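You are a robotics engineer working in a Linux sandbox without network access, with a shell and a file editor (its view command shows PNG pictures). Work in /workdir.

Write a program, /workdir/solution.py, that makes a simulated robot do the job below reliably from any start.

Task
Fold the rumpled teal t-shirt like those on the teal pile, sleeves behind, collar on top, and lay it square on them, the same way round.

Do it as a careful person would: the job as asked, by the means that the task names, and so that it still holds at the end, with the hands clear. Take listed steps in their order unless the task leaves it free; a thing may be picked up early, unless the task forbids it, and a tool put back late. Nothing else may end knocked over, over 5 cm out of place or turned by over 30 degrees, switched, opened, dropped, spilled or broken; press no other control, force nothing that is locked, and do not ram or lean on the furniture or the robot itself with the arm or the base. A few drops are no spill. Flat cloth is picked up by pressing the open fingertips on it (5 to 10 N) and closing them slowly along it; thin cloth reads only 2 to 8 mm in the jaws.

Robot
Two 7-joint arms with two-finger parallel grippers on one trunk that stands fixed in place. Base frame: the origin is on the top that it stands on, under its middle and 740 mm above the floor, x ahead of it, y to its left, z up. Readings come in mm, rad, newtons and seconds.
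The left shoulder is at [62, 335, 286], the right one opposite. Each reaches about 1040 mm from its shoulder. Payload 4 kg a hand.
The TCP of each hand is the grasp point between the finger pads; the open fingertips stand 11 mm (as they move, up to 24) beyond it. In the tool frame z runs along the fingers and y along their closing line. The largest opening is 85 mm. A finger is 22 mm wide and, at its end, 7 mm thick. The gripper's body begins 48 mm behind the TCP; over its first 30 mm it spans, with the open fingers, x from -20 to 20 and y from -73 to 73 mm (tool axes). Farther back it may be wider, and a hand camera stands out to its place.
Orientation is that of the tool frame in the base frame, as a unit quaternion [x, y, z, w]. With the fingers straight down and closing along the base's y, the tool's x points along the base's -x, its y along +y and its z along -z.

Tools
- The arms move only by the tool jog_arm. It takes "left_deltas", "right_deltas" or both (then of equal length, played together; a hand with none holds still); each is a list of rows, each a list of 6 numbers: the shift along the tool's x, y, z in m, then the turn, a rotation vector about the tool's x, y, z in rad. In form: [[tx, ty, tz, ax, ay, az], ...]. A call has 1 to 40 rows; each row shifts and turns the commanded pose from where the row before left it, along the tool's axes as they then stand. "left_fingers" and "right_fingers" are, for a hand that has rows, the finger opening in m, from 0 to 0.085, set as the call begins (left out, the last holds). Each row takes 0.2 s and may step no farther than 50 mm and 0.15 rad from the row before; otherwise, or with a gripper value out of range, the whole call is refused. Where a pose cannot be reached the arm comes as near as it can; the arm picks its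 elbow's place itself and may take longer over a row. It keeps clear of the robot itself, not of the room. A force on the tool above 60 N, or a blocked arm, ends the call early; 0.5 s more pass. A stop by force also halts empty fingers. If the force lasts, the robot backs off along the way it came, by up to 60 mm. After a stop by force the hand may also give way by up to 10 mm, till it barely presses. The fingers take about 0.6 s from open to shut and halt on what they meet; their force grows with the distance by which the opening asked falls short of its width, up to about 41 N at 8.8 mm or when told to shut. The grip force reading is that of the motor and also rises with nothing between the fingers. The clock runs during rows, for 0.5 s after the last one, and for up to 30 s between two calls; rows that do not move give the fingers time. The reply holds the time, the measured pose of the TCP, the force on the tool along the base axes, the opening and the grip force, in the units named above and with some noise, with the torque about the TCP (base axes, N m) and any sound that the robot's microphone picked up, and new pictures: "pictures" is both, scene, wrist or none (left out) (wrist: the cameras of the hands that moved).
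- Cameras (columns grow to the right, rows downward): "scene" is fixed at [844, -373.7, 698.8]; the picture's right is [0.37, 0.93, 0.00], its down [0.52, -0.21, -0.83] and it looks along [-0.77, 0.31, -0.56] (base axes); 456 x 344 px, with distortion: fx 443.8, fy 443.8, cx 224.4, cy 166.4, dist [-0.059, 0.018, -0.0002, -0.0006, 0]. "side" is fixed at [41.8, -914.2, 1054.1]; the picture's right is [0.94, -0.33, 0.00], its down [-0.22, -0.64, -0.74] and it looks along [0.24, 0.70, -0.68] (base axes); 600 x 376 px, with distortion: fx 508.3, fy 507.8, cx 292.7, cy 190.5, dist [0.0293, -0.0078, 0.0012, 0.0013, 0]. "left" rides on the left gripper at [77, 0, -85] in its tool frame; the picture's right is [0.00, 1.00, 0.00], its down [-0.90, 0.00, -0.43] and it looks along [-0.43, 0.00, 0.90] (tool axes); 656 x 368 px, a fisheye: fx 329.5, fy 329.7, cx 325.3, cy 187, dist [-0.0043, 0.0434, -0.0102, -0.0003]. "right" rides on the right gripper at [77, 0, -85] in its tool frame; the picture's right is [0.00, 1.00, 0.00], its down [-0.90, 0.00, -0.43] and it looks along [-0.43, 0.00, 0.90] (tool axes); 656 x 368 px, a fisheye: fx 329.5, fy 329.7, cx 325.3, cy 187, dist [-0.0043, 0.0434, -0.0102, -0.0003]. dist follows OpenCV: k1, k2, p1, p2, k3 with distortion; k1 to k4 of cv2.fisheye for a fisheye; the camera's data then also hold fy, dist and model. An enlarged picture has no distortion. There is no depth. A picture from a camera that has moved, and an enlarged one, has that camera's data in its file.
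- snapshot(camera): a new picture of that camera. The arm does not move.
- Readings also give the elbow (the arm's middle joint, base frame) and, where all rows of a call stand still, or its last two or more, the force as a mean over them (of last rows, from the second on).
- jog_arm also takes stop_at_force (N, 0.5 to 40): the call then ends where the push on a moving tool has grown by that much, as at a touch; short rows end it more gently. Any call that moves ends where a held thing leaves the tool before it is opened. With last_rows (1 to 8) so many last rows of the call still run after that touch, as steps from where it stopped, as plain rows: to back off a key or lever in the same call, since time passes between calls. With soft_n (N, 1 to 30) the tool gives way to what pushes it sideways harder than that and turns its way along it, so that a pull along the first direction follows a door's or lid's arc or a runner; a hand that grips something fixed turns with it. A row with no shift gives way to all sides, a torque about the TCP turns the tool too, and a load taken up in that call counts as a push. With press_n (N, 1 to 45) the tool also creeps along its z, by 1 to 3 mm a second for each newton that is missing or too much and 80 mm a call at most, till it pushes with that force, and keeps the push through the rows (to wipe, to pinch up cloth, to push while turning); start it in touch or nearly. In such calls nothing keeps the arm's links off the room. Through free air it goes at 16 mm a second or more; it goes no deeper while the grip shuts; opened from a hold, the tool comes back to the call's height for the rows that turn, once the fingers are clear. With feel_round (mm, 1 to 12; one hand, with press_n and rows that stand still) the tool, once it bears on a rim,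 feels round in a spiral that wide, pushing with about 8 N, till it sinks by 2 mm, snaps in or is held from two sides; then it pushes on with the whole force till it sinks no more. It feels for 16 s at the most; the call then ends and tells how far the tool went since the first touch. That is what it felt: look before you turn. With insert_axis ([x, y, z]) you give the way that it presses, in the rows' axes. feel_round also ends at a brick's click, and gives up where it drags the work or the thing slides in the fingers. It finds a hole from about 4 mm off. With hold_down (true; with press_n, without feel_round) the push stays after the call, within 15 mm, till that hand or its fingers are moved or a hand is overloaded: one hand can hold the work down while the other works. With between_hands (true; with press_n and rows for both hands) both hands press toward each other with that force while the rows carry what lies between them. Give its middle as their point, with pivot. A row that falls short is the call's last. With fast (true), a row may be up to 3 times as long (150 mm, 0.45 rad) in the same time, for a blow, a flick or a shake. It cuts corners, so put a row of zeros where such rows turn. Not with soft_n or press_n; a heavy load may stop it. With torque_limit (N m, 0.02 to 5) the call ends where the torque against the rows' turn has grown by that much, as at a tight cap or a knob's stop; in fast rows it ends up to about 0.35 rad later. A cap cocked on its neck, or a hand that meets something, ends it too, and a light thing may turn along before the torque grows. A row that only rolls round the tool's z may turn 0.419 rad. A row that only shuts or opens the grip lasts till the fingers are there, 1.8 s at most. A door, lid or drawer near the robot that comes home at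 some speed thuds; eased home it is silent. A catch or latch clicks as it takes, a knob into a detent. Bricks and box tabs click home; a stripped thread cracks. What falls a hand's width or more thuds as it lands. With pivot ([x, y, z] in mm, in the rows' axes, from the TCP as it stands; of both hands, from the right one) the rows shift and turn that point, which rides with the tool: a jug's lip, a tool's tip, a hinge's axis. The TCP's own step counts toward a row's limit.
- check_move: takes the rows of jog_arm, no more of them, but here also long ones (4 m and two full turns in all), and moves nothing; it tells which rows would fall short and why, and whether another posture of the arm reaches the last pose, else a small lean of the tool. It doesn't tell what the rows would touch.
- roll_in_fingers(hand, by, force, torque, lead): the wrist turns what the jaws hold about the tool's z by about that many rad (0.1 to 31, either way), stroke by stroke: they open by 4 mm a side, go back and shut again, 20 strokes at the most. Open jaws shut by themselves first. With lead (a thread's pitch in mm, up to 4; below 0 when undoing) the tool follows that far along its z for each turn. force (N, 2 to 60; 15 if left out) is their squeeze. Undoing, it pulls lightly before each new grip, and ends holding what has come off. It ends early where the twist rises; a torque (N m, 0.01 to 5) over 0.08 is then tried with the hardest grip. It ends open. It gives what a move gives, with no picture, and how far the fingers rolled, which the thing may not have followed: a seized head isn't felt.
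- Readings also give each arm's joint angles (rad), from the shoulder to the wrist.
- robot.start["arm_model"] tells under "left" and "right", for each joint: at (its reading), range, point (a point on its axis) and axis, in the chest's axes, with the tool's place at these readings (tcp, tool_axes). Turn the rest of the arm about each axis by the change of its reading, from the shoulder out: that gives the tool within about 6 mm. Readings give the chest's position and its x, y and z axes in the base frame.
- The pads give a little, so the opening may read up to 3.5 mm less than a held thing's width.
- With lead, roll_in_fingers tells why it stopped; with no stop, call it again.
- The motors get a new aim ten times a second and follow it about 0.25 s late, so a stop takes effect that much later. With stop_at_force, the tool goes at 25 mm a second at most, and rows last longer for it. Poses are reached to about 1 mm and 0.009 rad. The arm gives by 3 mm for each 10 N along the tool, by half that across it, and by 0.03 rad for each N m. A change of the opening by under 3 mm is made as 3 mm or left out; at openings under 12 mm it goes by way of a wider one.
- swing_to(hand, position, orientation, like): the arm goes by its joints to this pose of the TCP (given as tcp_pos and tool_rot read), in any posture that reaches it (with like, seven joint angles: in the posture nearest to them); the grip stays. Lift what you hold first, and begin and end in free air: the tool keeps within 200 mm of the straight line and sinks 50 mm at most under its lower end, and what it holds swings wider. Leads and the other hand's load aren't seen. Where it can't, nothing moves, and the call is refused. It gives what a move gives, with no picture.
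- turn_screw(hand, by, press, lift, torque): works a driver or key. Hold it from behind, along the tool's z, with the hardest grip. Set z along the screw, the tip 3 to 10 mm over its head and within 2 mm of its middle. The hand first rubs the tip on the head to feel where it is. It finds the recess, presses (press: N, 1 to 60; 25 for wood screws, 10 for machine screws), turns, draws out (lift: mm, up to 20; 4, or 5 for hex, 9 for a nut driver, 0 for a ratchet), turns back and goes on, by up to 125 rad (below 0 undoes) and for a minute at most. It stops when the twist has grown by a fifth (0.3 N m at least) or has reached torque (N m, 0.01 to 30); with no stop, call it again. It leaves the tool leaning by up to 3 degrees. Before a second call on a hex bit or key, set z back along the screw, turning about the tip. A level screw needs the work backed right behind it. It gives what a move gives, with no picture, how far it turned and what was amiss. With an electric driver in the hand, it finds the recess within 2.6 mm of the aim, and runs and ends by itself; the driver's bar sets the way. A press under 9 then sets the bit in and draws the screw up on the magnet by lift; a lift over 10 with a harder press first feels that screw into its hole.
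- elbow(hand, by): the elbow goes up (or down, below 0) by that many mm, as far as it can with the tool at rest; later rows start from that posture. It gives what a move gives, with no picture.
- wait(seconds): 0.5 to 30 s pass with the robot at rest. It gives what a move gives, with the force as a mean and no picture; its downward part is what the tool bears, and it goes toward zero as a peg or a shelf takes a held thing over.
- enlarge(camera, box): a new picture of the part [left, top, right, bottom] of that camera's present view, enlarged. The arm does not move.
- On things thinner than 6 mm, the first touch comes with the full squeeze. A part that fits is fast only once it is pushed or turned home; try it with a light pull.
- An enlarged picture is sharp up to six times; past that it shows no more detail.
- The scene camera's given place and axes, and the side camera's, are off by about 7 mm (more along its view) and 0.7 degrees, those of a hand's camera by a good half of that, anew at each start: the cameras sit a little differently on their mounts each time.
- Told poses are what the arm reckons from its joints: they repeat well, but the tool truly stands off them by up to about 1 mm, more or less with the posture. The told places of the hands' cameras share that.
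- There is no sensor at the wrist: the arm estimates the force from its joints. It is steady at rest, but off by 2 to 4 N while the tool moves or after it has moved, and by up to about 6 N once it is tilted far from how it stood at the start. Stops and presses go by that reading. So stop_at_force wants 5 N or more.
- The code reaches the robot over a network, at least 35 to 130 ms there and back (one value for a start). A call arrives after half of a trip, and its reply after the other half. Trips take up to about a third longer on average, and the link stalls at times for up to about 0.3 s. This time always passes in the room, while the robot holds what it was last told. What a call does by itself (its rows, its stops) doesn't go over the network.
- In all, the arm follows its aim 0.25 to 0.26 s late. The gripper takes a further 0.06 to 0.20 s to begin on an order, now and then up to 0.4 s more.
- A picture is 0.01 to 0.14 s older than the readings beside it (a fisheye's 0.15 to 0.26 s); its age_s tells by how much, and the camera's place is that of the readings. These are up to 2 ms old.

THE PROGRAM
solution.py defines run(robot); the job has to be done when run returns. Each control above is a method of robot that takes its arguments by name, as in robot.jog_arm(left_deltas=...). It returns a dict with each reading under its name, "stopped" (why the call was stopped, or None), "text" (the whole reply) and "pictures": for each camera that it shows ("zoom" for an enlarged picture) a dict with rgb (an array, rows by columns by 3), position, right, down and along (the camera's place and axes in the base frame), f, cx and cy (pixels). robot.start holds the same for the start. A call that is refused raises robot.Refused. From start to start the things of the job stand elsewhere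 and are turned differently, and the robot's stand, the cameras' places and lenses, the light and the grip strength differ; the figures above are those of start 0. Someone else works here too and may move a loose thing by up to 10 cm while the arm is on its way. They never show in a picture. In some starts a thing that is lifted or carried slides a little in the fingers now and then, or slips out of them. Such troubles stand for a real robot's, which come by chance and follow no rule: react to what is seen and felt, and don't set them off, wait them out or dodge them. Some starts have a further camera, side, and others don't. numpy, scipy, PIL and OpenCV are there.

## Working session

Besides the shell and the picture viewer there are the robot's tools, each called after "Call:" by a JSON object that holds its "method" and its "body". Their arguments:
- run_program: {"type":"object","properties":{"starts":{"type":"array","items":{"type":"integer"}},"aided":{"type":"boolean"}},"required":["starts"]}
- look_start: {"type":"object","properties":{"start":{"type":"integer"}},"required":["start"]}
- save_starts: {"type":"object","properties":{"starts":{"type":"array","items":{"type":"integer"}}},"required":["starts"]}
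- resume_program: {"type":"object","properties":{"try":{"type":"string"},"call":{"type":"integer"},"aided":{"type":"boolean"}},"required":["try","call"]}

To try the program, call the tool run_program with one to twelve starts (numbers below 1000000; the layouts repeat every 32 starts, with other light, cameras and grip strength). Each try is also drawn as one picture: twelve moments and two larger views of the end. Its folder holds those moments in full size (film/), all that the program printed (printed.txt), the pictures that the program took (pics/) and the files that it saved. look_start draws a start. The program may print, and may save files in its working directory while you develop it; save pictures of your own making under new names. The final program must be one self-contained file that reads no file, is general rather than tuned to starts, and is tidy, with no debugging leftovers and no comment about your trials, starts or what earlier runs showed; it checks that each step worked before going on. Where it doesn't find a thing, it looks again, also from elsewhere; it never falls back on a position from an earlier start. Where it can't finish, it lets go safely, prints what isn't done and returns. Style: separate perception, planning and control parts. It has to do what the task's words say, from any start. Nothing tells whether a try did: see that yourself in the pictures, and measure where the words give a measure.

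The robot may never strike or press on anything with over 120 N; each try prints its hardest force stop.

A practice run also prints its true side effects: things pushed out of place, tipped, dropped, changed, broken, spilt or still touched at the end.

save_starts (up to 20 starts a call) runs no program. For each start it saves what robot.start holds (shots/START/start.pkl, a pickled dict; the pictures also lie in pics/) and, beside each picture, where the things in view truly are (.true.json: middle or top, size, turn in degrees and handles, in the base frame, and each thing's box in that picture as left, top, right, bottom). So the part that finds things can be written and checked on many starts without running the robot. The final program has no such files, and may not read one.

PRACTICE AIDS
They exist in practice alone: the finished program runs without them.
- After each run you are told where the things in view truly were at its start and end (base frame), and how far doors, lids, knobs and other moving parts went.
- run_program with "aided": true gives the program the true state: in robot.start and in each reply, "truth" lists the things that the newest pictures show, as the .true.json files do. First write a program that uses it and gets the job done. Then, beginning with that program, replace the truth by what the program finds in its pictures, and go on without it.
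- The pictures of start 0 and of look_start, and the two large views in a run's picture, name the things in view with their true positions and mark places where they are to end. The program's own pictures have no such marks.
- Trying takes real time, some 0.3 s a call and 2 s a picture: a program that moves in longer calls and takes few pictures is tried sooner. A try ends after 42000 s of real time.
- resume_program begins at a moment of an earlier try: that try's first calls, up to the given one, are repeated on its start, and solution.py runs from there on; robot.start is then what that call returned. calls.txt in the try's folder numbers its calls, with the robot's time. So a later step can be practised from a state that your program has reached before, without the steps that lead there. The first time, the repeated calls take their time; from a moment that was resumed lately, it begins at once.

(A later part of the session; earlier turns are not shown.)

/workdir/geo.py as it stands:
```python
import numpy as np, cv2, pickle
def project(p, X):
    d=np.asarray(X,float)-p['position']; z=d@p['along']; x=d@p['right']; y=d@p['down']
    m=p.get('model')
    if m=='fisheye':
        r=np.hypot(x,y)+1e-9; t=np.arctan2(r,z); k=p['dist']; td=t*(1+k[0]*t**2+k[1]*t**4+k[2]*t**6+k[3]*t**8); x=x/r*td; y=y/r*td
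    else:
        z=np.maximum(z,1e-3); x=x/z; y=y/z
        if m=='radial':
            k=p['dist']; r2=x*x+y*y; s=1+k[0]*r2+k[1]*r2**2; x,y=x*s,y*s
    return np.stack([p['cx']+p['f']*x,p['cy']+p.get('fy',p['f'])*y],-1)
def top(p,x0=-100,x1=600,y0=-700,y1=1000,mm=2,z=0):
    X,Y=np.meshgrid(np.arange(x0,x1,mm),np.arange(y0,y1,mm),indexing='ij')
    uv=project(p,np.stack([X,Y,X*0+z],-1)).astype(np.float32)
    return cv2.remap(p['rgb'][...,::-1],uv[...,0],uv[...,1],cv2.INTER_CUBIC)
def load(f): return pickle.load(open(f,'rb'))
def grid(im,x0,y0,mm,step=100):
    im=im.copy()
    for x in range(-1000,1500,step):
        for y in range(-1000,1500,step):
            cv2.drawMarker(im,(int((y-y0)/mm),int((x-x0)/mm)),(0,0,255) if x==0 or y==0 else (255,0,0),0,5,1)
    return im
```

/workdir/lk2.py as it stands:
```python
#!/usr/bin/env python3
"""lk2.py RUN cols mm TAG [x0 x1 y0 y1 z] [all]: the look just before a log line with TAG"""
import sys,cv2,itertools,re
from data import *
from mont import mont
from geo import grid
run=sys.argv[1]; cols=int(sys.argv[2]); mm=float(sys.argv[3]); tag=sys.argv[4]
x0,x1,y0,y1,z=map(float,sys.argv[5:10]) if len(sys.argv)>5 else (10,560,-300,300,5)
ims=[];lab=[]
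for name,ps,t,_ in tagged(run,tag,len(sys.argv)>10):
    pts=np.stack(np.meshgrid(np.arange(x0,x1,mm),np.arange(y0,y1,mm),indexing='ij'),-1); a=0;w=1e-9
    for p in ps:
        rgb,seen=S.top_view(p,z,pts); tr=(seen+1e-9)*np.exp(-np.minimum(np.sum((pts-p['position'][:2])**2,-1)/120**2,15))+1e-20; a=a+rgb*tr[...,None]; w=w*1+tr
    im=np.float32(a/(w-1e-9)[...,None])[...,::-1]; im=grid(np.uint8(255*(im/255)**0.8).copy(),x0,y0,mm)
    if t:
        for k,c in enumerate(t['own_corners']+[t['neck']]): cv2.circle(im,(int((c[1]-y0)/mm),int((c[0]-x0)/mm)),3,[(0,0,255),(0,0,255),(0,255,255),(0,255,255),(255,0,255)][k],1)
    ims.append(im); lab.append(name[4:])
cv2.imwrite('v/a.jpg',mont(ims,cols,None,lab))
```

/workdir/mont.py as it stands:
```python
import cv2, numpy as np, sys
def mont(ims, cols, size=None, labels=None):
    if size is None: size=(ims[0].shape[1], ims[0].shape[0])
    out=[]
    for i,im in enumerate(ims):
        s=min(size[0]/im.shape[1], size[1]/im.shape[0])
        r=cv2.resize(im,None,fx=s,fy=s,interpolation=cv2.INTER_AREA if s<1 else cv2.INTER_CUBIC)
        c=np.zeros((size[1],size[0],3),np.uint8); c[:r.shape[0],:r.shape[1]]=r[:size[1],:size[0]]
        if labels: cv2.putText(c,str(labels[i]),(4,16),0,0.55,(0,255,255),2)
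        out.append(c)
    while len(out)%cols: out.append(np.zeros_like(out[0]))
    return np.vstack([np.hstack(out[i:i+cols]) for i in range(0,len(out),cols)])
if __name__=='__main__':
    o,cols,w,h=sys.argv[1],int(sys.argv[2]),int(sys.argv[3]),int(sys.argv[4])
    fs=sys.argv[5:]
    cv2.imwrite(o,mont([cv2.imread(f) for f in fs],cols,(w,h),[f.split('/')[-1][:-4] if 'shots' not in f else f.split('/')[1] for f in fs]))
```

View /workdir/v/b.jpg

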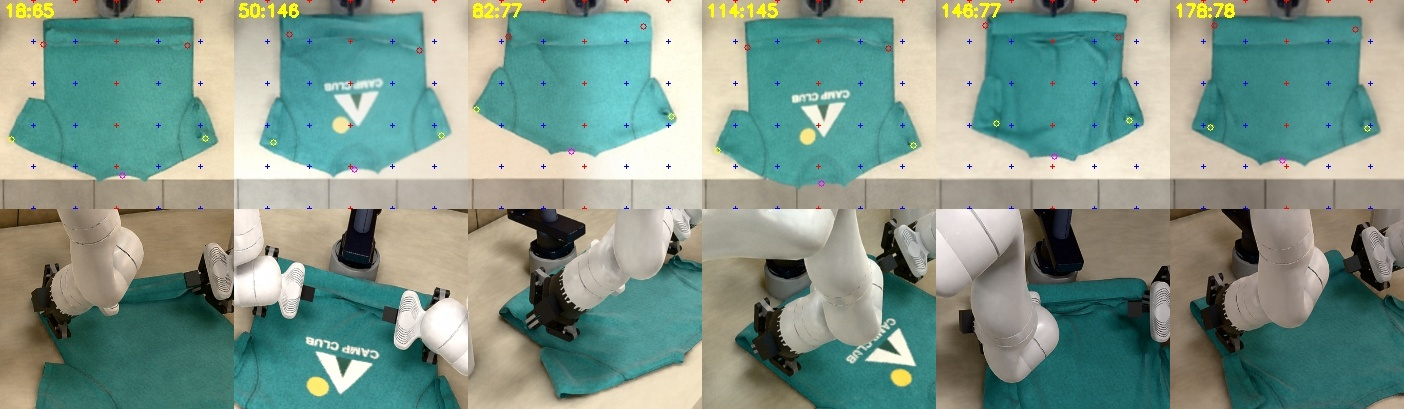

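View /workdir/v/a.jpg

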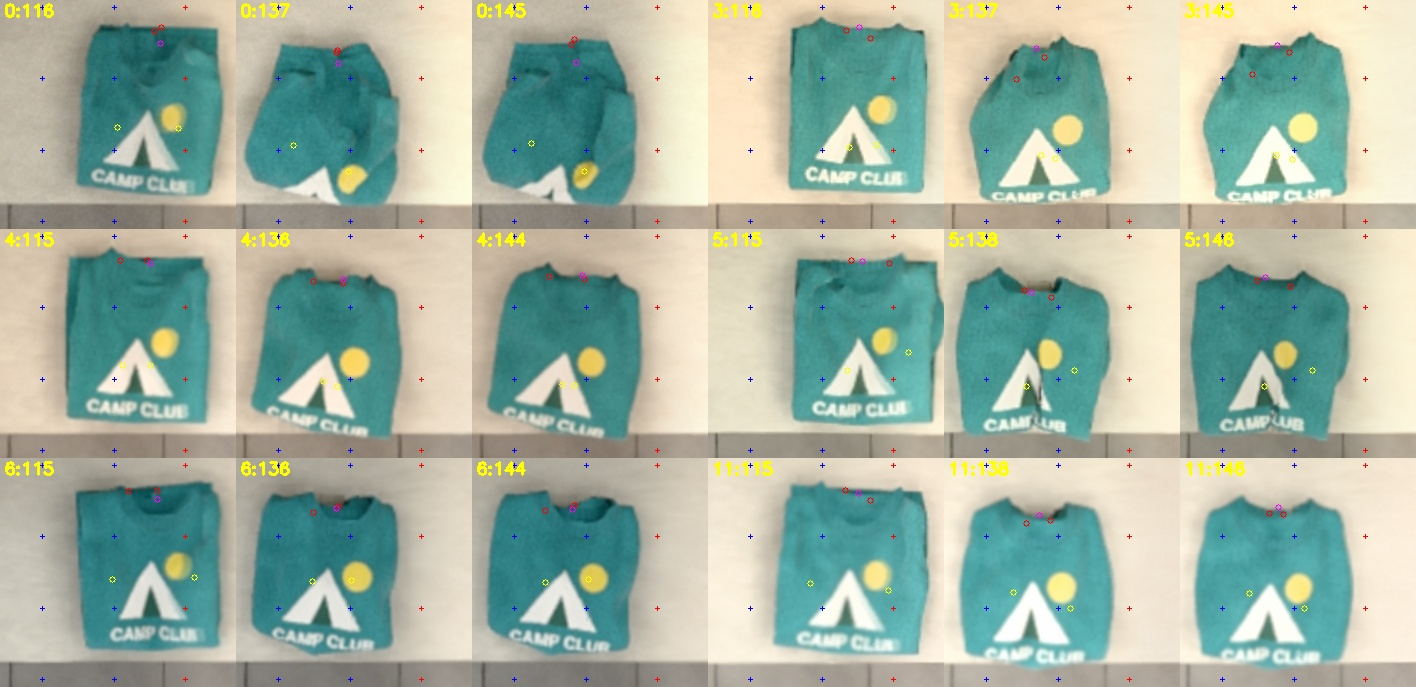

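```bash
cd /workdir && for s in 027_start146 027_start114 027_start18 026_start50 027_start4; do echo $s; grep -m1 -B2 -A7 "STATE stretched" runs/$s/log.txt | grep -E "TRUE|pinch|#5[5-9]" | sed -E 's/ q\[[^]]*\] e\[[^]]*\]//g' | cut -c1-220; grep -m1 -A5 "hem span" runs/$s/log.txt | tail -2 | sed -E 's/ q\[[^]]*\] e\[[^]]*\]//g'; done; ./lk2.py 027_start82,027_start18 6 2.2 'STATE stre|STRIP|PACKET|FLAP (left|right) .{9}' 0 500 -250 250 4 all; grep -B8 -m1 SETBACK runs/027_start18/log.txt | sed -E 's/ q\[[^]]*\] e\[[^]]*\]//g' | cut -c1-200
```

```text
027_start146
[ 650]       TRUE [[457, -185, -37], [451, 143, -40], [182, 237, 33], [177, -264, 19]] neck [116, -11, 2] open 0.69 top 38.0 
[ 652] pinch {'left': array([435.2, 147.6,  23.1, -89.3,   0. ,  -0. ]), 'right': array([ 439.3, -175.5,   23.1,   90.7,   -0. ,    0. ])}
[ 657]   #55 jog_arm t=101.3 | l [435,148,28] F[1,2,0] w31.6 | r [439,-178,28] F[1,-1,0] w32.8 
[ 668]   #56 jog_arm t=102.5 | l [436,148,25] F[0,2,9] w32.0 | r [440,-177,25] F[1,-3,8] w33.1 
[ 685]   #57 jog_arm t=103.7 | l [436,147,26] F[-1,0,7] w2.3 | r [439,-178,23] F[0,0,1] w0.0 
[ 668]   #56 jog_arm t=102.5 | l [436,148,25] F[0,2,9] w32.0 | r [440,-177,25] F[1,-3,8] w33.1 
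[ 685]   #57 jog_arm t=103.7 | l [436,147,26] F[-1,0,7] w2.3 | r [439,-178,23] F[0,0,1] w0.0 
027_start114
[ 674]       TRUE [[450, -180, 10], [450, 158, 1], [168, 256, 25], [153, -255, 21]] neck [120, -5, 2] open 0.67 top 33.0 
[ 677] pinch {'left': array([443.5, 154. ,  23.1, -89.7,   0. ,  -0. ]), 'right': array([ 445.3, -169.8,   23.1,   90.3,   -0. ,    0. ])}
[ 685]   #55 jog_arm t=103.0 | l [441,156,26] F[0,0,1] w32.5 | r [446,-174,28] F[-2,-1,2] w31.6 
[ 698]   #56 jog_arm t=104.2 | l [442,156,25] F[-1,1,7] w32.8 | r [448,-174,25] F[-1,-2,5] w32.0 
[ 713]   #57 jog_arm t=105.3 | l [441,156,25] F[-1,0,5] w2.8 | r [447,-175,22] F[-1,0,0] w0.0 
[ 698]   #56 jog_arm t=104.2 | l [442,156,25] F[-1,1,7] w32.8 | r [448,-174,25] F[-1,-2,5] w32.0 
[ 713]   #57 jog_arm t=105.3 | l [441,156,25] F[-1,0,5] w2.8 | r [447,-175,22] F[-1,0,0] w0.0 
027_start18
[ 657]       TRUE [[427, -195, 12], [438, 147, 10], [164, 256, 21], [149, -243, 20]] neck [107, -9, 2] open 0.67 top 31.0 
[ 660] pinch {'left': array([433.9, 137.2,  23.1, -91.8,  -0. ,  -0. ]), 'right': array([ 423.9, -183.5,   23.1,   88.2,    0. ,    0. ])}
[ 669]   #55 jog_arm t=110.2 | l [432,140,28] F[1,-2,-1] w32.5 | r [423,-186,27] F[2,1,1] w32.5 
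[ 684]   #56 jog_arm t=111.5 | l [433,139,25] F[0,-1,8] w32.9 | r [424,-186,25] F[1,2,7] w32.9 
[ 701]   #57 jog_arm t=112.7 | l [432,139,26] F[-1,-2,7] w2.1 | r [423,-186,26] F[0,-1,8] w2.1 
[ 684]   #56 jog_arm t=111.5 | l [433,139,25] F[0,-1,8] w32.9 | r [424,-186,25] F[1,2,7] w32.9 
[ 701]   #57 jog_arm t=112.7 | l [432,139,26] F[-1,-2,7] w2.1 | r [423,-186,26] F[0,-1,8] w2.1 
026_start50
[ 627]       TRUE [[393, -151, 4], [372, 197, 11], [153, 256, 11], [157, -255, 23]] neck [151, -1, 2] open 0.59 top 39.0 
[ 631] pinch {'left': array([364.8, 186.6,  23.1, -86.3,   0. ,  -0. ]), 'right': array([ 385.7, -139. ,   23.1,   93.7,   -0. ,    0. ])}
[ 633]   #55 jog_arm t=110.5 | l [364,190,112] F[-1,0,1] w32.3 | r [386,-140,112] F[-1,1,1] w31.7 
[ 640]   #56 jog_arm t=111.7 | l [365,191,26] F[0,0,2] w32.3 | r [387,-141,28] F[-1,1,0] w31.7 
[ 659]   #57 jog_arm t=112.9 | l [365,191,25] F[-2,0,7] w32.3 | r [387,-140,25] F[0,1,8] w32.0 
[ 659]   #57 jog_arm t=112.9 | l [365,191,25] F[-2,0,7] w32.3 | r [387,-140,25] F[0,1,8] w32.0 
[ 681]   #58 jog_arm t=114.2 | l [365,191,26] F[-1,0,8] w2.0 | r [386,-140,26] F[-1,1,8] w2.0 
027_start4
[ 793]       TRUE [[375, -203, 11], [391, 139, 11], [207, 231, 4], [190, -273, 10]] neck [193, -15, 6] open 0.58 top 57.0 
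[ 796] pinch {'left': array([385.1, 129.4,  23.1, -92.5,  -0. ,  -0. ]), 'right': array([ 371. , -192.3,   23.1,   87.5,    0. ,    0. ])}
[ 803]   #55 jog_arm t=110.0 | l [385,135,26] F[1,-1,1] w31.6 | r [371,-197,28] F[0,1,0] w32.4 
[ 822]   #56 jog_arm t=111.2 | l [385,135,26] F[0,0,7] w32.0 | r [372,-196,25] F[-1,0,8] w32.8 
[ 846]   #57 jog_arm t=112.4 | l [385,135,26] F[-2,0,7] w2.0 | r [371,-196,26] F[-2,1,8] w2.3 
[ 822]   #56 jog_arm t=111.2 | l [385,135,26] F[0,0,7] w32.0 | r [372,-196,25] F[-1,0,8] w32.8 
[ 846]   #57 jog_arm t=112.4 | l [385,135,26] F[-2,0,7] w2.0 | r [371,-196,26] F[-2,1,8] w2.3 
[1262]   #82 jog_arm t=156.6 | l [437,199,318] F[0,-2,0] w85.1 | r [440,-201,315] F[1,2,-1] w84.7 
[1296]   #83 jog_arm t=158.9 | l [219,1,276] F[-1,-1,0] w85.1 | r [421,-251,294] F[3,0,-1] w84.7 
[1296] pinch {'right': array([ 305.3, -244.8,   23.1,    1.3,    0. ,    0. ]), 'left': array([  79.5, -155.8,   23.1,    1.3,    0. ,    0. ])}
[1331]   #84 jog_arm t=161.1 | l [77,-155,108] F[1,-2,-1] w32.5 | r [306,-245,108] F[1,0,1] w31.9 
[1357]   #85 jog_arm t=162.4 | l [77,-156,27] F[2,-1,7] w32.9 | r [307,-244,25] F[2,3,9] w32.9 
[1389]   #86 jog_arm t=163.7 | l [77,-156,27] F[2,-1,7] w32.9 | r [307,-244,25] F[3,2,8] w32.5 
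[1421]   #87 jog_arm t=165.0 | l [78,-156,29] F[3,-1,7] w0.8 | r [306,-244,26] F[2,3,9] w2.5 
[1507]   #88 jog_arm t=169.3 | l [84,-30,35] F[1,-1,4] w0.0 | r [298,67,36] F[0,1,-1] w2.5 stopped in row 13 (left hand): the held thing left the tool; the commanded pose is now the measured one
[1507] SETBACK the cloth slipped out of the fingers
```

View /workdir/v/a.jpg

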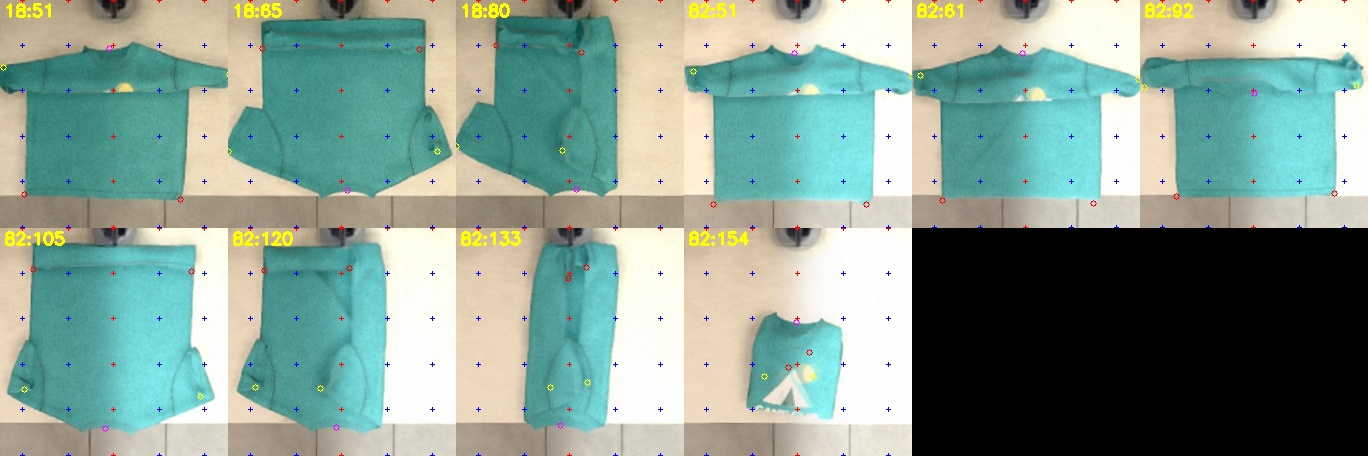

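```bash
cd /workdir && ls && wc -l src/*.py && cat mk.sh && cat src/a_base.py && cat src/b_perc.py
```

```text
both.py
cr.py
cre.py
data.py
fake.py
fin.py
geo.py
kin.py
last.sh
lg.sh
lk.py
lk2.py
mk.sh
mont.py
old
pics
pk.py
rs.sh
runs
sh.py
shots
solution.py
src
st.sh
start0
sv.py
sz.py
t3.py
t4.py
tv.py
v
wd.py
   42 src/a_base.py
  295 src/b_perc.py
  281 src/c_plan.py
  242 src/d_control.py
  365 src/e_job.py
   89 src/lib0.py
   50 src/z_debug.py
 1364 total
#!/bin/bash
cd /workdir; cat src/a_base.py src/b_perc.py src/c_plan.py src/d_control.py "$@" src/z_debug.py > solution.py; python3 -c "import solution"; date
import itertools
from collections import namedtuple

import cv2
import numpy as np
from scipy import ndimage, optimize
from scipy.spatial.transform import Rotation as Rot

HANDS = ("left", "right")
OTHER = {"left": "right", "right": "left"}
SIDE = {"left": 1.0, "right": -1.0}


def unit(v):
    v = np.asarray(v, float)
    return v / max(np.linalg.norm(v), 1e-9)


def perp(v):
    return np.array([-v[1], v[0]], float)


def heading(v):
    return float(np.degrees(np.arctan2(v[1], v[0])))


def towards(degrees):
    return np.array([np.cos(np.radians(degrees)), np.sin(np.radians(degrees))])


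def wrap(degrees, period=360.0):
    return (degrees + period / 2) % period - period / 2


class Setback(Exception):
    """A step did not give the result that the next one needs."""


class Miss(Setback):
    """A pinch caught too little; the cloth still lies as it did."""


# --------------------------------------------------------------- perception

CELL = 2.0
MAP_X, MAP_Y = np.arange(-160.0, 660.0, CELL), np.arange(-660.0, 1060.0, CELL)
MAP_ORIGIN = np.array([MAP_X[0], MAP_Y[0]])
MAP_POINTS = np.stack(np.meshgrid(MAP_X, MAP_Y, indexing="ij"), -1)

HEM_WIDTH, SHIRT_LENGTH = 348.0, 482.0
FLAT_HEIGHT, PACKET_HEIGHT = 4.0, 16.0
# Half of the t-shirt's pattern: (across from the middle, along from the hem), in mm.
PATTERN_EDGES = ([(0, 0), (174, 0), (174, 260)], [(158, 434), (70, 473), (56, 482), (0, 471)])


def project(picture, points):
    """Pixel places of base-frame points in a hand camera's picture."""
    offset = np.asarray(points, float) - picture["position"]
    x, y, z = (offset @ picture[axis] for axis in ("right", "down", "along"))
    radius = np.hypot(x, y) + 1e-9
    angle = np.minimum(np.arctan2(radius, z), 1.5)
    scale = angle * np.polyval([*picture["dist"][::-1], 1.0], angle ** 2) / radius
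    return np.stack([picture["cx"] + picture["f"] * x * scale, picture["cy"] + picture["fy"] * y * scale], -1)


def camera_axes(picture):
    return np.array([picture["right"], picture["down"], picture["along"]])


def remounted(picture, error):
    """The picture with its camera shifted and turned in the camera's own axes."""
    axes = camera_axes(picture)
    right, down, along = Rot.from_rotvec(error[3:]).as_matrix().T @ axes
    return dict(picture, position=picture["position"] + error[:3] @ axes, right=right, down=down, along=along)


def finger_mask(shape):
    """Where the wide-open fingers hide the view of a hand's camera."""
    mask = np.zeros(shape[:2], np.uint8)
    finger = np.array([[0.225, 0.62], [0.325, 0.62], [0.345, 0.78], [0.29, 1.0], [0.0, 1.0], [0.02, 0.85], [0.13, 0.8]])
    for corners in (finger, finger * [-1, 1] + [0.98, 0]):
        cv2.fillPoly(mask, [np.int32(corners * [shape[1], shape[0]])], 1)
    return mask


def top_view(picture, height, points=MAP_POINTS):
    """The picture laid out on a level plane at that height, and where it is valid."""
    pixels = project(picture, np.dstack([points, np.full(points.shape[:2], height)])).astype(np.float32)
    rgb = cv2.remap(picture["rgb"], pixels, None, cv2.INTER_LINEAR)
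    seen = cv2.remap(1 - finger_mask(picture["rgb"].shape), pixels, None, cv2.INTER_NEAREST)
    return rgb, seen > 0


def grain(rgb):
    """The fine texture of a top view, free of the light's level."""
    level = np.log(rgb.astype(np.float32).sum(-1) + 30.0)
    return cv2.GaussianBlur(level, (0, 0), 1.2) - cv2.GaussianBlur(level, (0, 0), 5.0)


def grain_matches(first, second, half=18, search=14):
    """Pairs of map places at which two textures show the same patch of bare table."""
    pairs, margin = [], half + search
    for i in range(margin, first.shape[0] - margin, 24):
        for j in range(margin, first.shape[1] - margin, 24):
            patch, twin = (g[i - half:i + half + 1, j - half:j + half + 1] for g in (first, second))
            if not (0.004 < np.abs(patch).max() < 0.07 and 0.004 < np.abs(twin).max() < 0.07):
                continue
            window = np.clip(second[i - margin:i + margin + 1, j - margin:j + margin + 1], -0.07, 0.07)
            score = cv2.matchTemplate(window, patch, cv2.TM_CCOEFF_NORMED)
            a, b = np.unravel_index(score.argmax(), score.shape)
            if score[a, b] > 0.55 and 0 < a < 2 * search and 0 < b < 2 * search:
                fine = [(s[2] - s[0]) / (4 * s[1] - 2 * s[0] - 2 * s[2] + 1e-9)
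                        for s in (score[a - 1:a + 2, b], score[a, b - 1:b + 2])]
                pairs.append((MAP_POINTS[i, j], MAP_POINTS[i, j] + CELL * (np.array([a, b]) - search + fine)))
    return np.array(pairs).reshape(-1, 2, 2)


def calibrate(views, table_edge):
    """Mounting errors of the hand cameras that make all views of the table top agree."""
    textures = [grain(top_view(picture, 0.0)[0]) for _, picture in views]
    for texture in textures:
        texture[MAP_X > table_edge - 10] = 1.0
    sightings = []
    for a, b in itertools.combinations(range(len(views)), 2):
        pairs = grain_matches(textures[a], textures[b])
        if len(pairs):
            sightings.append([(n, (np.c_[spots, np.zeros(len(spots))] - views[n][1]["position"])
                               @ camera_axes(views[n][1]).T) for n, spots in ((a, pairs[:, 0]), (b, pairs[:, 1]))])
    usual = np.array([4.0, 4.0, 4.0, 0.007, 0.007, 0.007])

    def errors(x):
        return dict(zip(HANDS, x.reshape(2, 6) * usual))

    def misfit(x):
        cameras = [remounted(picture, errors(x)[hand]) for hand, picture in views]

        def landing(n, rays):
            rays, origin = rays @ camera_axes(cameras[n]), cameras[n]["position"]
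            return origin[:2] - rays[:, :2] * origin[2] / rays[:, 2:]

        return np.concatenate([x] + [(landing(*one) - landing(*two)).ravel() for one, two in sightings])

    return errors(optimize.least_squares(misfit, np.zeros(12), loss="soft_l1").x)


def find_table_edge(pictures):
    """The x of the table's front edge: a drop in brightness that runs across the whole view."""
    edges = []
    for picture in pictures:
        rgb, seen = top_view(picture, 0.0)
        drop = -ndimage.gaussian_filter(np.log(rgb[..., 0] + 10.0), 2.5, order=(1, 0))
        drop[~ndimage.binary_erosion(seen, iterations=8)] = 0.0
        profile = np.percentile(drop[:, np.abs(MAP_Y) < 380], 40, axis=1)
        if profile.max() > 0.01:
            edges.append(MAP_X[profile.argmax()])
    return float(np.mean(edges)) if edges else None


def tealness(rgb):
    """About 0.5 on the cloth and below 0 on the table, whatever the brightness."""
    r, g, b = np.moveaxis(rgb.astype(np.float32), -1, 0)
    cyan = np.minimum(g, 1.15 * b) - 3 * np.maximum(b - 1.35 * g, 0) - 3 * np.maximum(0.68 * g - b, 0)
    return (cyan - r) / (g + r + 20.0)


class Layout:
    """A rectangle on the table, with its origin amid one end and `along` toward the other."""

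    def __init__(self, origin, angle, width=0.0, length=0.0):
        self.origin, self.angle, self.width, self.length = np.asarray(origin, float), wrap(angle), width, length
        self.along = towards(angle)
        self.across = perp(self.along)
        self.centre = self.place(0, length / 2)

    def place(self, across, along):
        return self.origin + np.multiply.outer(across, self.across) + np.multiply.outer(along, self.along)

    def local(self, points):
        return (points - self.origin) @ np.array([self.across, self.along]).T

    def run_to(self, x):
        """How far along the middle line that x is reached."""
        return (x - self.origin[0]) / self.along[0]

    def __repr__(self): return '<o %s c %s ang %.1f w %.0f len %.0f>' % (self.origin.round(), self.centre.round(), self.angle, self.width, self.length)  #D


class Patch:
    """One connected piece of teal cloth as seen from above."""

    def __init__(self, mask, printed):
        self.mask = mask
        self.points = MAP_POINTS[mask]
        self.printed = mask & printed
        self.area = len(self.points) * CELL ** 2
        self.centre = self.points.mean(0)
        contours, _ = cv2.findContours(mask.astype(np.uint8), cv2.RETR_EXTERNAL, cv2.CHAIN_APPROX_NONE)
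        rough = max(contours, key=len)[:, 0, ::-1] * CELL + MAP_ORIGIN
        rough = ndimage.gaussian_filter1d(rough, 1.0, axis=0, mode="wrap")
        if cv2.contourArea(np.float32(rough), oriented=True) < 0:
            rough = rough[::-1]
        run = np.r_[0, np.cumsum(np.linalg.norm(np.diff(rough, axis=0), axis=1))]
        self.outline = np.stack([np.interp(np.arange(0, run[-1], CELL), run, c) for c in rough.T], -1)
        inner, outer = ndimage.distance_transform_edt(mask), ndimage.distance_transform_edt(~mask)
        self._depth = CELL * np.where(mask, inner - 0.5, 0.5 - outer)

    def depth(self, points):
        """How far inside the outline the points lie; below 0 outside."""
        cells = (np.atleast_2d(points) - MAP_ORIGIN).T / CELL
        return ndimage.map_coordinates(self._depth, cells, order=1, mode="nearest")

    def shows_print(self):
        return self.printed.sum() * CELL ** 2 > 1000

    def emblem(self):
        """The middle of the largest white part of the print, or None."""
        if not self.shows_print():
            return None
        labels, _ = ndimage.label(self.printed)
        return MAP_POINTS[labels == np.bincount(labels[self.printed]).argmax()].mean(0)

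    def box(self):
        """The smallest rectangle round it, headed within 45 degrees of x."""
        axes = Layout((0, 0), wrap(cv2.minAreaRect(np.float32(self.outline))[2], 90.0))
        local = axes.local(self.outline)
        low, high = local.min(0) - CELL / 2, local.max(0) + CELL / 2
        return Layout(axes.place((low[0] + high[0]) / 2, low[1]), axes.angle, *(high - low))

    def fill(self):
        """How much of its rectangle it covers."""
        box = self.box()
        return self.area / (box.width * box.length)


def find_patches(pictures, height, zone=True):
    """All pieces of teal cloth in that zone of the map, the largest first."""
    teal, weight, bright = 0.0, 1e-6, 0.0
    for picture in pictures:
        rgb, seen = top_view(picture, height)
        offset = np.linalg.norm(MAP_POINTS - picture["position"][:2], axis=-1) / (picture["position"][2] - height)
        trust = seen * np.exp(-np.minimum(12.0 * offset ** 2, 9.0))
        teal, weight = teal + trust * tealness(rgb), weight + trust
        bright = bright + trust * (rgb / (np.percentile(picture["rgb"], 80, axis=(0, 1)) + 1.0)).min(-1)
    cloth = ndimage.binary_opening(teal / weight > 0.13) & zone
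    labels, count = ndimage.label(ndimage.binary_fill_holes(cloth))
    printed = ~cloth & (bright / weight > 0.55)
    sizes = np.bincount(labels.ravel())
    patches = [Patch(labels == n, printed) for n in range(1, count + 1) if sizes[n] * CELL ** 2 > 8000]
    return sorted(patches, key=lambda patch: -patch.area)


def find_tips(patch, reach=30.0):
    """Convex corners of the outline as (index, turn in degrees), the sharpest first."""
    line, k = patch.outline, int(reach / CELL)
    before, after = line - np.roll(line, k, 0), np.roll(line, -k, 0) - line
    turn = wrap(np.degrees(np.arctan2(after[:, 1], after[:, 0]) - np.arctan2(before[:, 1], before[:, 0])))
    peaks = np.flatnonzero((turn == ndimage.maximum_filter1d(turn, 2 * k + 1, mode="wrap")) & (turn > 35))
    return sorted(((int(i), turn[i]) for i in peaks), key=lambda tip: -tip[1])


def find_hem(patch, near=None):
    """The hem's two corners, counter-clockwise: a straight edge of its width between square corners."""
    line, best, lowest = patch.outline, None, 1.0
    for (i, _), (j, _) in itertools.permutations(find_tips(patch), 2):
        edge = np.roll(line, -i, 0)[:(j - i) % len(line) + 1]
        width, along = np.linalg.norm(line[j] - line[i]), unit(line[j] - line[i])
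        sides = [unit(line[(n + way * int(90 / CELL)) % len(line)] - line[n]) for n, way in ((i, -1), (j, 1))]
        slants = [wrap(heading(side) - heading(along) - 90.0) for side in sides]
        flaws = [max(width - HEM_WIDTH, (HEM_WIDTH - 20 - width) / 4, 0) / 20,
                 np.abs((edge - line[i]) @ perp(along)).max() / 40, slants[0] / 45, slants[1] / 45]
        flaw = np.linalg.norm(flaws)
        flaw = np.hypot(0.8 * flaw, np.linalg.norm((line[i] + line[j]) / 2 - near) / 250)
        if flaw < lowest:
            best, lowest = (line[i], line[j]), flaw
    return best


def laid_length(table_edge):
    """The length that the open shirt is laid to: with its hem turned up if the table is much too shallow."""
    return table_edge if table_edge < SHIRT_LENGTH - 25 else SHIRT_LENGTH


def fit_pattern(patch, table_edge):
    """The layout, from hem to collar, of a shirt that lies open along x, and its mean misfit."""
    half = np.vstack([np.linspace(a, b, int(np.linalg.norm(np.subtract(a, b)) / 12) + 1, endpoint=False)
                      for edge in PATTERN_EDGES for a, b in zip(edge, edge[1:])])
    marks, length = np.vstack([half, half * [-1, 1]]), laid_length(table_edge)

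    def layout(x):
        return Layout(x[:2] - 0.52 * length * towards(x[2]), x[2], HEM_WIDTH + x[3], length + x[4])

    def gaps(x):
        shape = layout(x)
        spots = shape.place(marks[:, 0] * shape.width / HEM_WIDTH, np.maximum(marks[:, 1] + shape.length - SHIRT_LENGTH, 0))
        spots[:, 0] = np.minimum(spots[:, 0], table_edge + 16.0)
        return np.r_[patch.depth(spots) * np.where(np.abs(marks[:, 0]) > 170, 1.0, 0.4), 0.3 * x[3:]]

    limit = np.array([np.inf, np.inf, 40.0, 40.0, 60.0])
    fits = [optimize.least_squares(gaps, np.r_[patch.centre, angle, 0, 0], loss="soft_l1", f_scale=4.0,
                                   bounds=(-limit, limit), max_nfev=40) for angle in (-8, 0, 8)]
    best = min(fits, key=lambda fit: fit.cost)
    return layout(best.x), np.abs(best.fun[:-2]).mean()


def find_pile(picture, height=50.0):
    """The teal cloth beside the working place, or None."""
    piles = [patch for patch in find_patches([picture], height) if patch.centre[1] > 370]
    return piles[0] if piles else None


def print_height(pictures, centre):
    """The height at which two views of the print round that place agree best."""
    points = MAP_POINTS[np.abs(MAP_X - centre[0] - 30) < 60][:, np.abs(MAP_Y - centre[1]) < 75]

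    def likeness(height):
        return np.corrcoef([top_view(picture, height, points)[0][..., 0].ravel() for picture in pictures])[0, 1]

    return max(np.arange(0.0, 200.0), key=likeness)


def crease_area(picture, patch, height):
    """The area of sharp shadows on the plain cloth, away from its outline and its print."""
    rgb, _ = top_view(picture, height)
    near_print = ndimage.binary_dilation(ndimage.binary_closing(patch.printed, iterations=12), iterations=5)
    plain = ndimage.binary_erosion(patch.mask & (tealness(rgb) > 0.2), iterations=4) & ~near_print
    slope = ndimage.gaussian_gradient_magnitude(np.log(rgb[..., 1:].sum(-1) + 10.0), 1.0)
    return np.count_nonzero(plain & (slope > 0.05)) * CELL ** 2


class Pile(Layout):
    """The rectangle of a pile, with the height, outline and creases of its top."""

    def __init__(self, patch, height, creases):
        box = patch.box()
        super().__init__(box.origin, box.angle, box.width, box.length)
        self.patch, self.height, self.creases = patch, height, creases
```

```bash
cd /workdir && cat src/c_plan.py
```

```text
# ----------------------------------------------------------------- planning

FINGERS_DOWN = Rot.from_quat([1, 0, 0, 0])
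UPPER_ARM, FOREARM, WRIST_TO_TCP = 421.0, 314.0, 310.0
# The hand with its cameras as balls in the tool frame: x, y, z, radius.
HAND_BALLS = np.array([[0, 0, 0, 22], [0, 36, -50, 26], [0, -36, -50, 26], [0, 0, -110, 46], [0, 0, -180, 48],
                       [0, 0, -250, 48], [0, 0, -310, 55], [77, 0, -85, 28], [60, 0, -160, 45], [-45, 0, -100, 25]])

Grasp = namedtuple("Grasp", "spot closing opening")


def pose(xy, z, yaw, lean=(0.0, 0.0)):
    """A hand pose: TCP, heading of the camera's side, and lean of the fingers (degrees)."""
    return np.array([xy[0], xy[1], z, yaw, lean[0], lean[1]], float)


def rotation(p):
    lean = Rot.from_rotvec([p[5], -p[4], 0.0], degrees=True)
    return lean * Rot.from_euler("z", p[3], degrees=True) * FINGERS_DOWN


def shifted(p, xy=(0.0, 0.0), z=0.0):
    return p + np.array([xy[0], xy[1], z, 0, 0, 0.0])


def raised(poses, by):
    return {h: shifted(p, z=by) for h, p in poses.items()}


def tip_length(opening):
    """How far the fingertips stand beyond the TCP."""
    return 24.0 - 57.0 * (1.0 - np.sqrt(1.0 - (opening / 114.0 - 0.105) ** 2))


def tip_of(p):
    return p[:3] + rotation(p).apply([0, 0, tip_length(0.0)])


def tip_pose(xy, z, yaw, lean=(0.0, 0.0)):
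    """The pose that puts the tips of the shut fingers at that place."""
    p = pose(xy, z, yaw, lean)
    p[:3] -= rotation(p).apply([0, 0, tip_length(0.0)])
    return p


def pitched_pose(spot, yaw, pitch, opening):
    """The pose that sets both open fingertips on the table, pitched toward the camera's side."""
    side, angle, tip = towards(yaw), np.radians(pitch), tip_length(opening)
    height = tip * np.cos(angle) + 10.0 * abs(np.sin(angle))
    return pose(spot - side * (tip - 8.0) * np.sin(angle), height, yaw, side * pitch)


def astride_pose(spot, inward, yaw, opening, thickness):
    """The pose with the inner pad on a stack at the spot and the outer pad on the table beside it."""
    p = pose(spot, thickness, yaw, inward * np.degrees(np.arcsin(thickness / (opening + 7.0))))
    closing = rotation(p).apply([0, 1, 0])
    p[:3] -= np.sign(closing[:2] @ inward) * closing * opening / 2 + rotation(p).apply([0, 0, tip_length(opening)])
    return p


def lookout(hand, y=150.0):
    return pose((245, SIDE[hand] * y), 550, 0, (17, 0))


def over_pile(y):
    return pose((230, y), 480, 0, (15, 0))


def parked(hand):
    return pose((400, SIDE[hand] * 330), 450, 0, (20, 0))


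def abreast(middle, z, span, yaw, turn=0.0, lean=(0.0, 0.0)):
    """Both hands level, a span apart on a line turned from y, their cameras yawed inward."""
    line = span / 2 * perp(towards(turn))
    return {h: pose(np.asarray(middle) + SIDE[h] * line, z, turn - SIDE[h] * yaw, lean) for h in HANDS}


class Reach:
    """Chooses hand poses that the arms can take."""

    def __init__(self, start):
        self.shoulder = {h: np.add(start["chest position"], start["arm_model"][h]["point"][1]) for h in HANDS}

    def bearing(self, hand, xy):
        return heading(np.asarray(xy)[:2] - self.shoulder[hand][:2])

    def unwound(self, hand, p):
        """The same pose with its yaw counted from the arm's bearing, and the wrist's turn in it."""
        bearing = self.bearing(hand, p[:3] - rotation(p).apply([0, 0, WRIST_TO_TCP]))
        turn = wrap(p[3] - bearing)
        return pose(p, p[2], bearing + turn, p[4:]), turn

    def strain(self, hand, p):
        """By how many degrees the pose lies outside the arm's comfortable range."""
        along = rotation(p).apply([0, 0, 1])
        wrist = p[:3] - WRIST_TO_TCP * along - self.shoulder[hand]
        span = np.linalg.norm(wrist)
        reach = np.clip(span, 262.0, 727.0)
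        drop = np.arccos((FOREARM ** 2 + reach ** 2 - UPPER_ARM ** 2) / (2 * FOREARM * reach))
        slope = np.arcsin(wrist[2] / span) - drop
        forearm = np.append(unit(wrist[:2]) * np.cos(slope), np.sin(slope))
        bend = np.degrees(np.arccos(np.clip(forearm @ along, -1, 1)))
        return max(bend - 106.0, 0.0) + abs(span - reach) / 3

    def intrusion(self, hand, p):
        """How deep the hand would reach into the trunk or the arms' feet."""
        centres = p[:3] + rotation(p).apply(HAND_BALLS[:, :3])
        columns = [((0.0, 0.0), 58.0, 130.0), ((-20.0, 0.0), 35.0, 900.0)]
        columns += [(self.shoulder[h][:2], 58.0, 400.0 if h == hand else 700.0) for h in HANDS]
        deepest = 0.0
        for middle, radius, top in columns:
            aside = np.linalg.norm(centres[:, :2] - middle, axis=1) - radius
            gap = np.where(centres[:, 2] > top, np.hypot(np.maximum(aside, 0), centres[:, 2] - top), aside)
            deepest = max(deepest, (HAND_BALLS[:, 3] - gap).max())
        return deepest

    def allows(self, hand, p):
        return self.strain(hand, p) < 4 and self.intrusion(hand, p) < 6

    def eased(self, hand, p):
        """The pose with the least extra lean that keeps the arm off its joint limits."""
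        if self.strain(hand, p) == 0:
            return p
        out = np.r_[0, 0, 0, 0, towards(self.bearing(hand, p))]
        options = [p + out * extra for extra in sorted(range(-40, 92, 2), key=abs)]
        return min(options, key=lambda q: self.strain(hand, q))

    def placed(self, hand, xy, z, yaw, lean=(0.0, 0.0)):
        """A pose with the fingertips at that place, leaning as much more as reach and room demand."""
        options = []
        for back in range(0, 41, 2):
            p = self.eased(hand, tip_pose(xy, z, yaw, np.subtract(lean, (back, 0))))
            options.append(tip_pose(xy, z, yaw, p[4:]))
            if self.intrusion(hand, options[-1]) == 0:
                break
        return min(options, key=lambda p: self.intrusion(hand, p))

    def stance(self, hand, grasp, prefer, swivel):
        """The pose for a pinch on the table, its line swivelled and its fingers pitched no more than needed."""
        best, lowest = None, np.inf
        choices = itertools.product(range(-swivel, swivel + 1, 15), range(-48, 49, 6), (90, -90))
        for cost, twist, pitch, flip in sorted((0.6 * abs(t) + 0.5 * abs(p), t, p, f) for t, p, f in choices):
            if cost >= lowest:
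                break
            yaw = heading(grasp.closing) + twist + flip
            p, turn = self.unwound(hand, pitched_pose(grasp.spot, yaw, pitch, grasp.opening))
            cost += 8 * self.strain(hand, p) + 4 * self.intrusion(hand, p)
            cost += 0.05 * abs(p[3] - prefer) + 3 * max(abs(turn) - 140, 0)
            if cost < lowest:
                best, lowest = p, cost
        return best

    def flanking(self, middle, z, span, angle, leans, roll=0.0):
        """Both hands leaning in at the sides of a folded shirt, rolled about the line between them."""
        across = perp(towards(angle))
        return {h: self.placed(h, middle + SIDE[h] * span / 2 * across, z, angle - SIDE[h] * roll,
                               -SIDE[h] * lean * across) for h, lean in zip(HANDS, leans)}


def farthest(points, direction):
    reach = points @ unit(direction)
    ends = points[reach > reach.max() - 3.0]
    return ends[np.linalg.norm(ends - np.median(ends, axis=0), axis=1).argmin()]


def edge_point(patch, inside, out):
    """Where a line from a point inside the cloth leaves it."""
    line = np.asarray(inside) + np.outer(np.arange(0.0, 300.0), out)
    return line[np.argmax(patch.depth(line) < 0)]


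def outward_at(patch, end):
    return unit(end - patch.points[np.linalg.norm(patch.points - end, axis=1) < 45].mean(0))


def edge_grasp(edge, out, bite=22.0, opening=32.0):
    """A pinch across an edge, with the inner pad that far inside it."""
    return Grasp(edge + (opening / 2 - bite) * out, out, opening)


def by_hand(grasps):
    """Gives the grasp farther to the left to the left hand."""
    return dict(zip(HANDS, sorted(grasps, key=lambda grasp: -grasp.spot[1])))


def heap_grasps(patch, table_edge):
    """Pinches at the tips of a heap, first those far from its middle with little cloth round them."""
    def standing_out(end):
        around = (np.linalg.norm(patch.points - end, axis=1) < 50).sum() * CELL ** 2
        return np.linalg.norm(end - patch.centre) - around / 25

    ends = sorted((end for end in patch.outline[::2] if end[0] < table_edge - 12), key=standing_out)
    while ends:
        tip, out = ends[-1], outward_at(patch, ends[-1])
        yield Grasp(tip - 16.0 * out, perp(out), 45.0)
        ends = [end for end in ends if np.linalg.norm(end - tip) > 60]


def hem_grasps(patch, corners):
    """Pinches across the hem, just inside its two corners."""
    along, grasps = unit(corners[1] - corners[0]), []
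    for corner, outward in zip(corners, (-along, along)):
        side = edge_point(patch, corner - 40 * outward + 16 * perp(along), outward)
        hem = edge_point(patch, side - 14 * outward, -perp(along))
        grasps.append(edge_grasp(hem + 2 * outward, -perp(along)))
    return grasps


def flap_edges(patch, layout, hand, crease, table_edge):
    """Where sleeve and hem corner still stand out past the crease on that hand's side, by the hand to take them."""
    out = SIDE[hand] * layout.across
    upper = patch.outline[(layout.local(patch.outline)[:, 1] > layout.length - 182)
                          & (patch.outline[:, 0] < table_edge - 15)]
    if len(upper) == 0:
        raise Setback("the shirt no longer lies open")
    tip = upper[(upper @ out).argmax()]
    edges = {hand: edge_point(patch, tip - 6 * layout.along - 30 * out, out),
             OTHER[hand]: edge_point(patch, layout.place(SIDE[hand] * 60, 30), out)}
    return {h: edge for h, edge in edges.items() if (edge - layout.origin) @ out > crease + 34}


def recentred(patch, layout, hand):
    """The layout moved across to where the seam on that hand's side now lies."""
    out = SIDE[hand] * layout.across
    seam = [(edge_point(patch, layout.place(0, along), out) - layout.origin) @ out for along in (50, 130, 210)]
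    shift = np.clip(np.median(seam) - layout.width / 2, -20, 20)
    return Layout(layout.origin + shift * out, layout.angle, layout.width, layout.length)


def strip_axis(patch, layout):
    """The middle line, from hem to collar, of a shirt of that layout once its sides are folded in."""
    box = patch.box()
    low, high = (np.mean([edge_point(patch, box.place(0, along + step), way * box.across)
                          for way in (1, -1) for step in (-20, 0, 20)], axis=0) for along in (60, 360))
    hem = edge_point(patch, low, unit(low - high))
    length = min(layout.length + 2 - np.clip(layout.local(hem)[1], -15, 15), SHIRT_LENGTH + 4)
    return Layout(hem, heading(high - low), box.width, length)


def arc(start, end, height):
    """Poses on half an ellipse from start to end."""
    return [shifted(start + (end - start) * (1 - np.cos(a)) / 2, z=height * np.sin(a))
            for a in np.radians(np.arange(20, 181, 20))]


def check_strip(shirt, pile, slack):
    box = shirt.box()
    if abs(box.width - pile.width + 18) > 24 * slack or 1 - shirt.fill() > 0.15 * slack or box.length < 380:
        raise Setback("its sides are not folded in straight")


def check_packet(shirt, pile, slack):
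    box = shirt.box()
    if max(abs(box.width - pile.width + 9), abs(box.length - pile.length - 8)) > 20 * slack:
        raise Setback("it is not folded to the size of those on the pile")
    if 1 - shirt.fill() > 0.16 * slack:
        raise Setback("it is not folded square")
    check_print(shirt, box, pile, slack)


def check_print(shirt, box, pile, slack):
    """The print has to lie in that rectangle as it does on the pile."""
    seen, wanted = shirt.emblem(), pile.patch.emblem()
    if seen is None or wanted is None or (np.abs(box.local(seen) - pile.local(wanted)) > (20 * slack, 28 * slack)).any():
        raise Setback("its front is not on top as on the pile")


def check_stacked(top, pile, slack):
    """Compares the pile's top after stacking with the one before."""
    local = pile.local(top.patch.outline) - (0, pile.length / 2)
    beyond = np.array([local.max(0), -local.min(0)]) - (pile.width / 2, pile.length / 2)
    log('beyond', beyond.ravel(), 'height', top.height, pile.height, 'creases', top.creases, pile.creases, 'emblem', pile.local(top.patch.emblem()) - pile.local(pile.patch.emblem()) if top.patch.emblem() is not None else None)  #D
    if top.height < pile.height + 6:
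        raise Setback("it does not lie on the pile")
    if beyond.max() > 15 * slack or beyond.sum(0).max() > 16 * slack:
        raise Setback("it stands out beyond the pile")
    if top.creases > pile.creases + 1000 * slack ** 2:
        raise Setback("it does not lie smooth")
    check_print(top.patch, pile, pile, slack)
```

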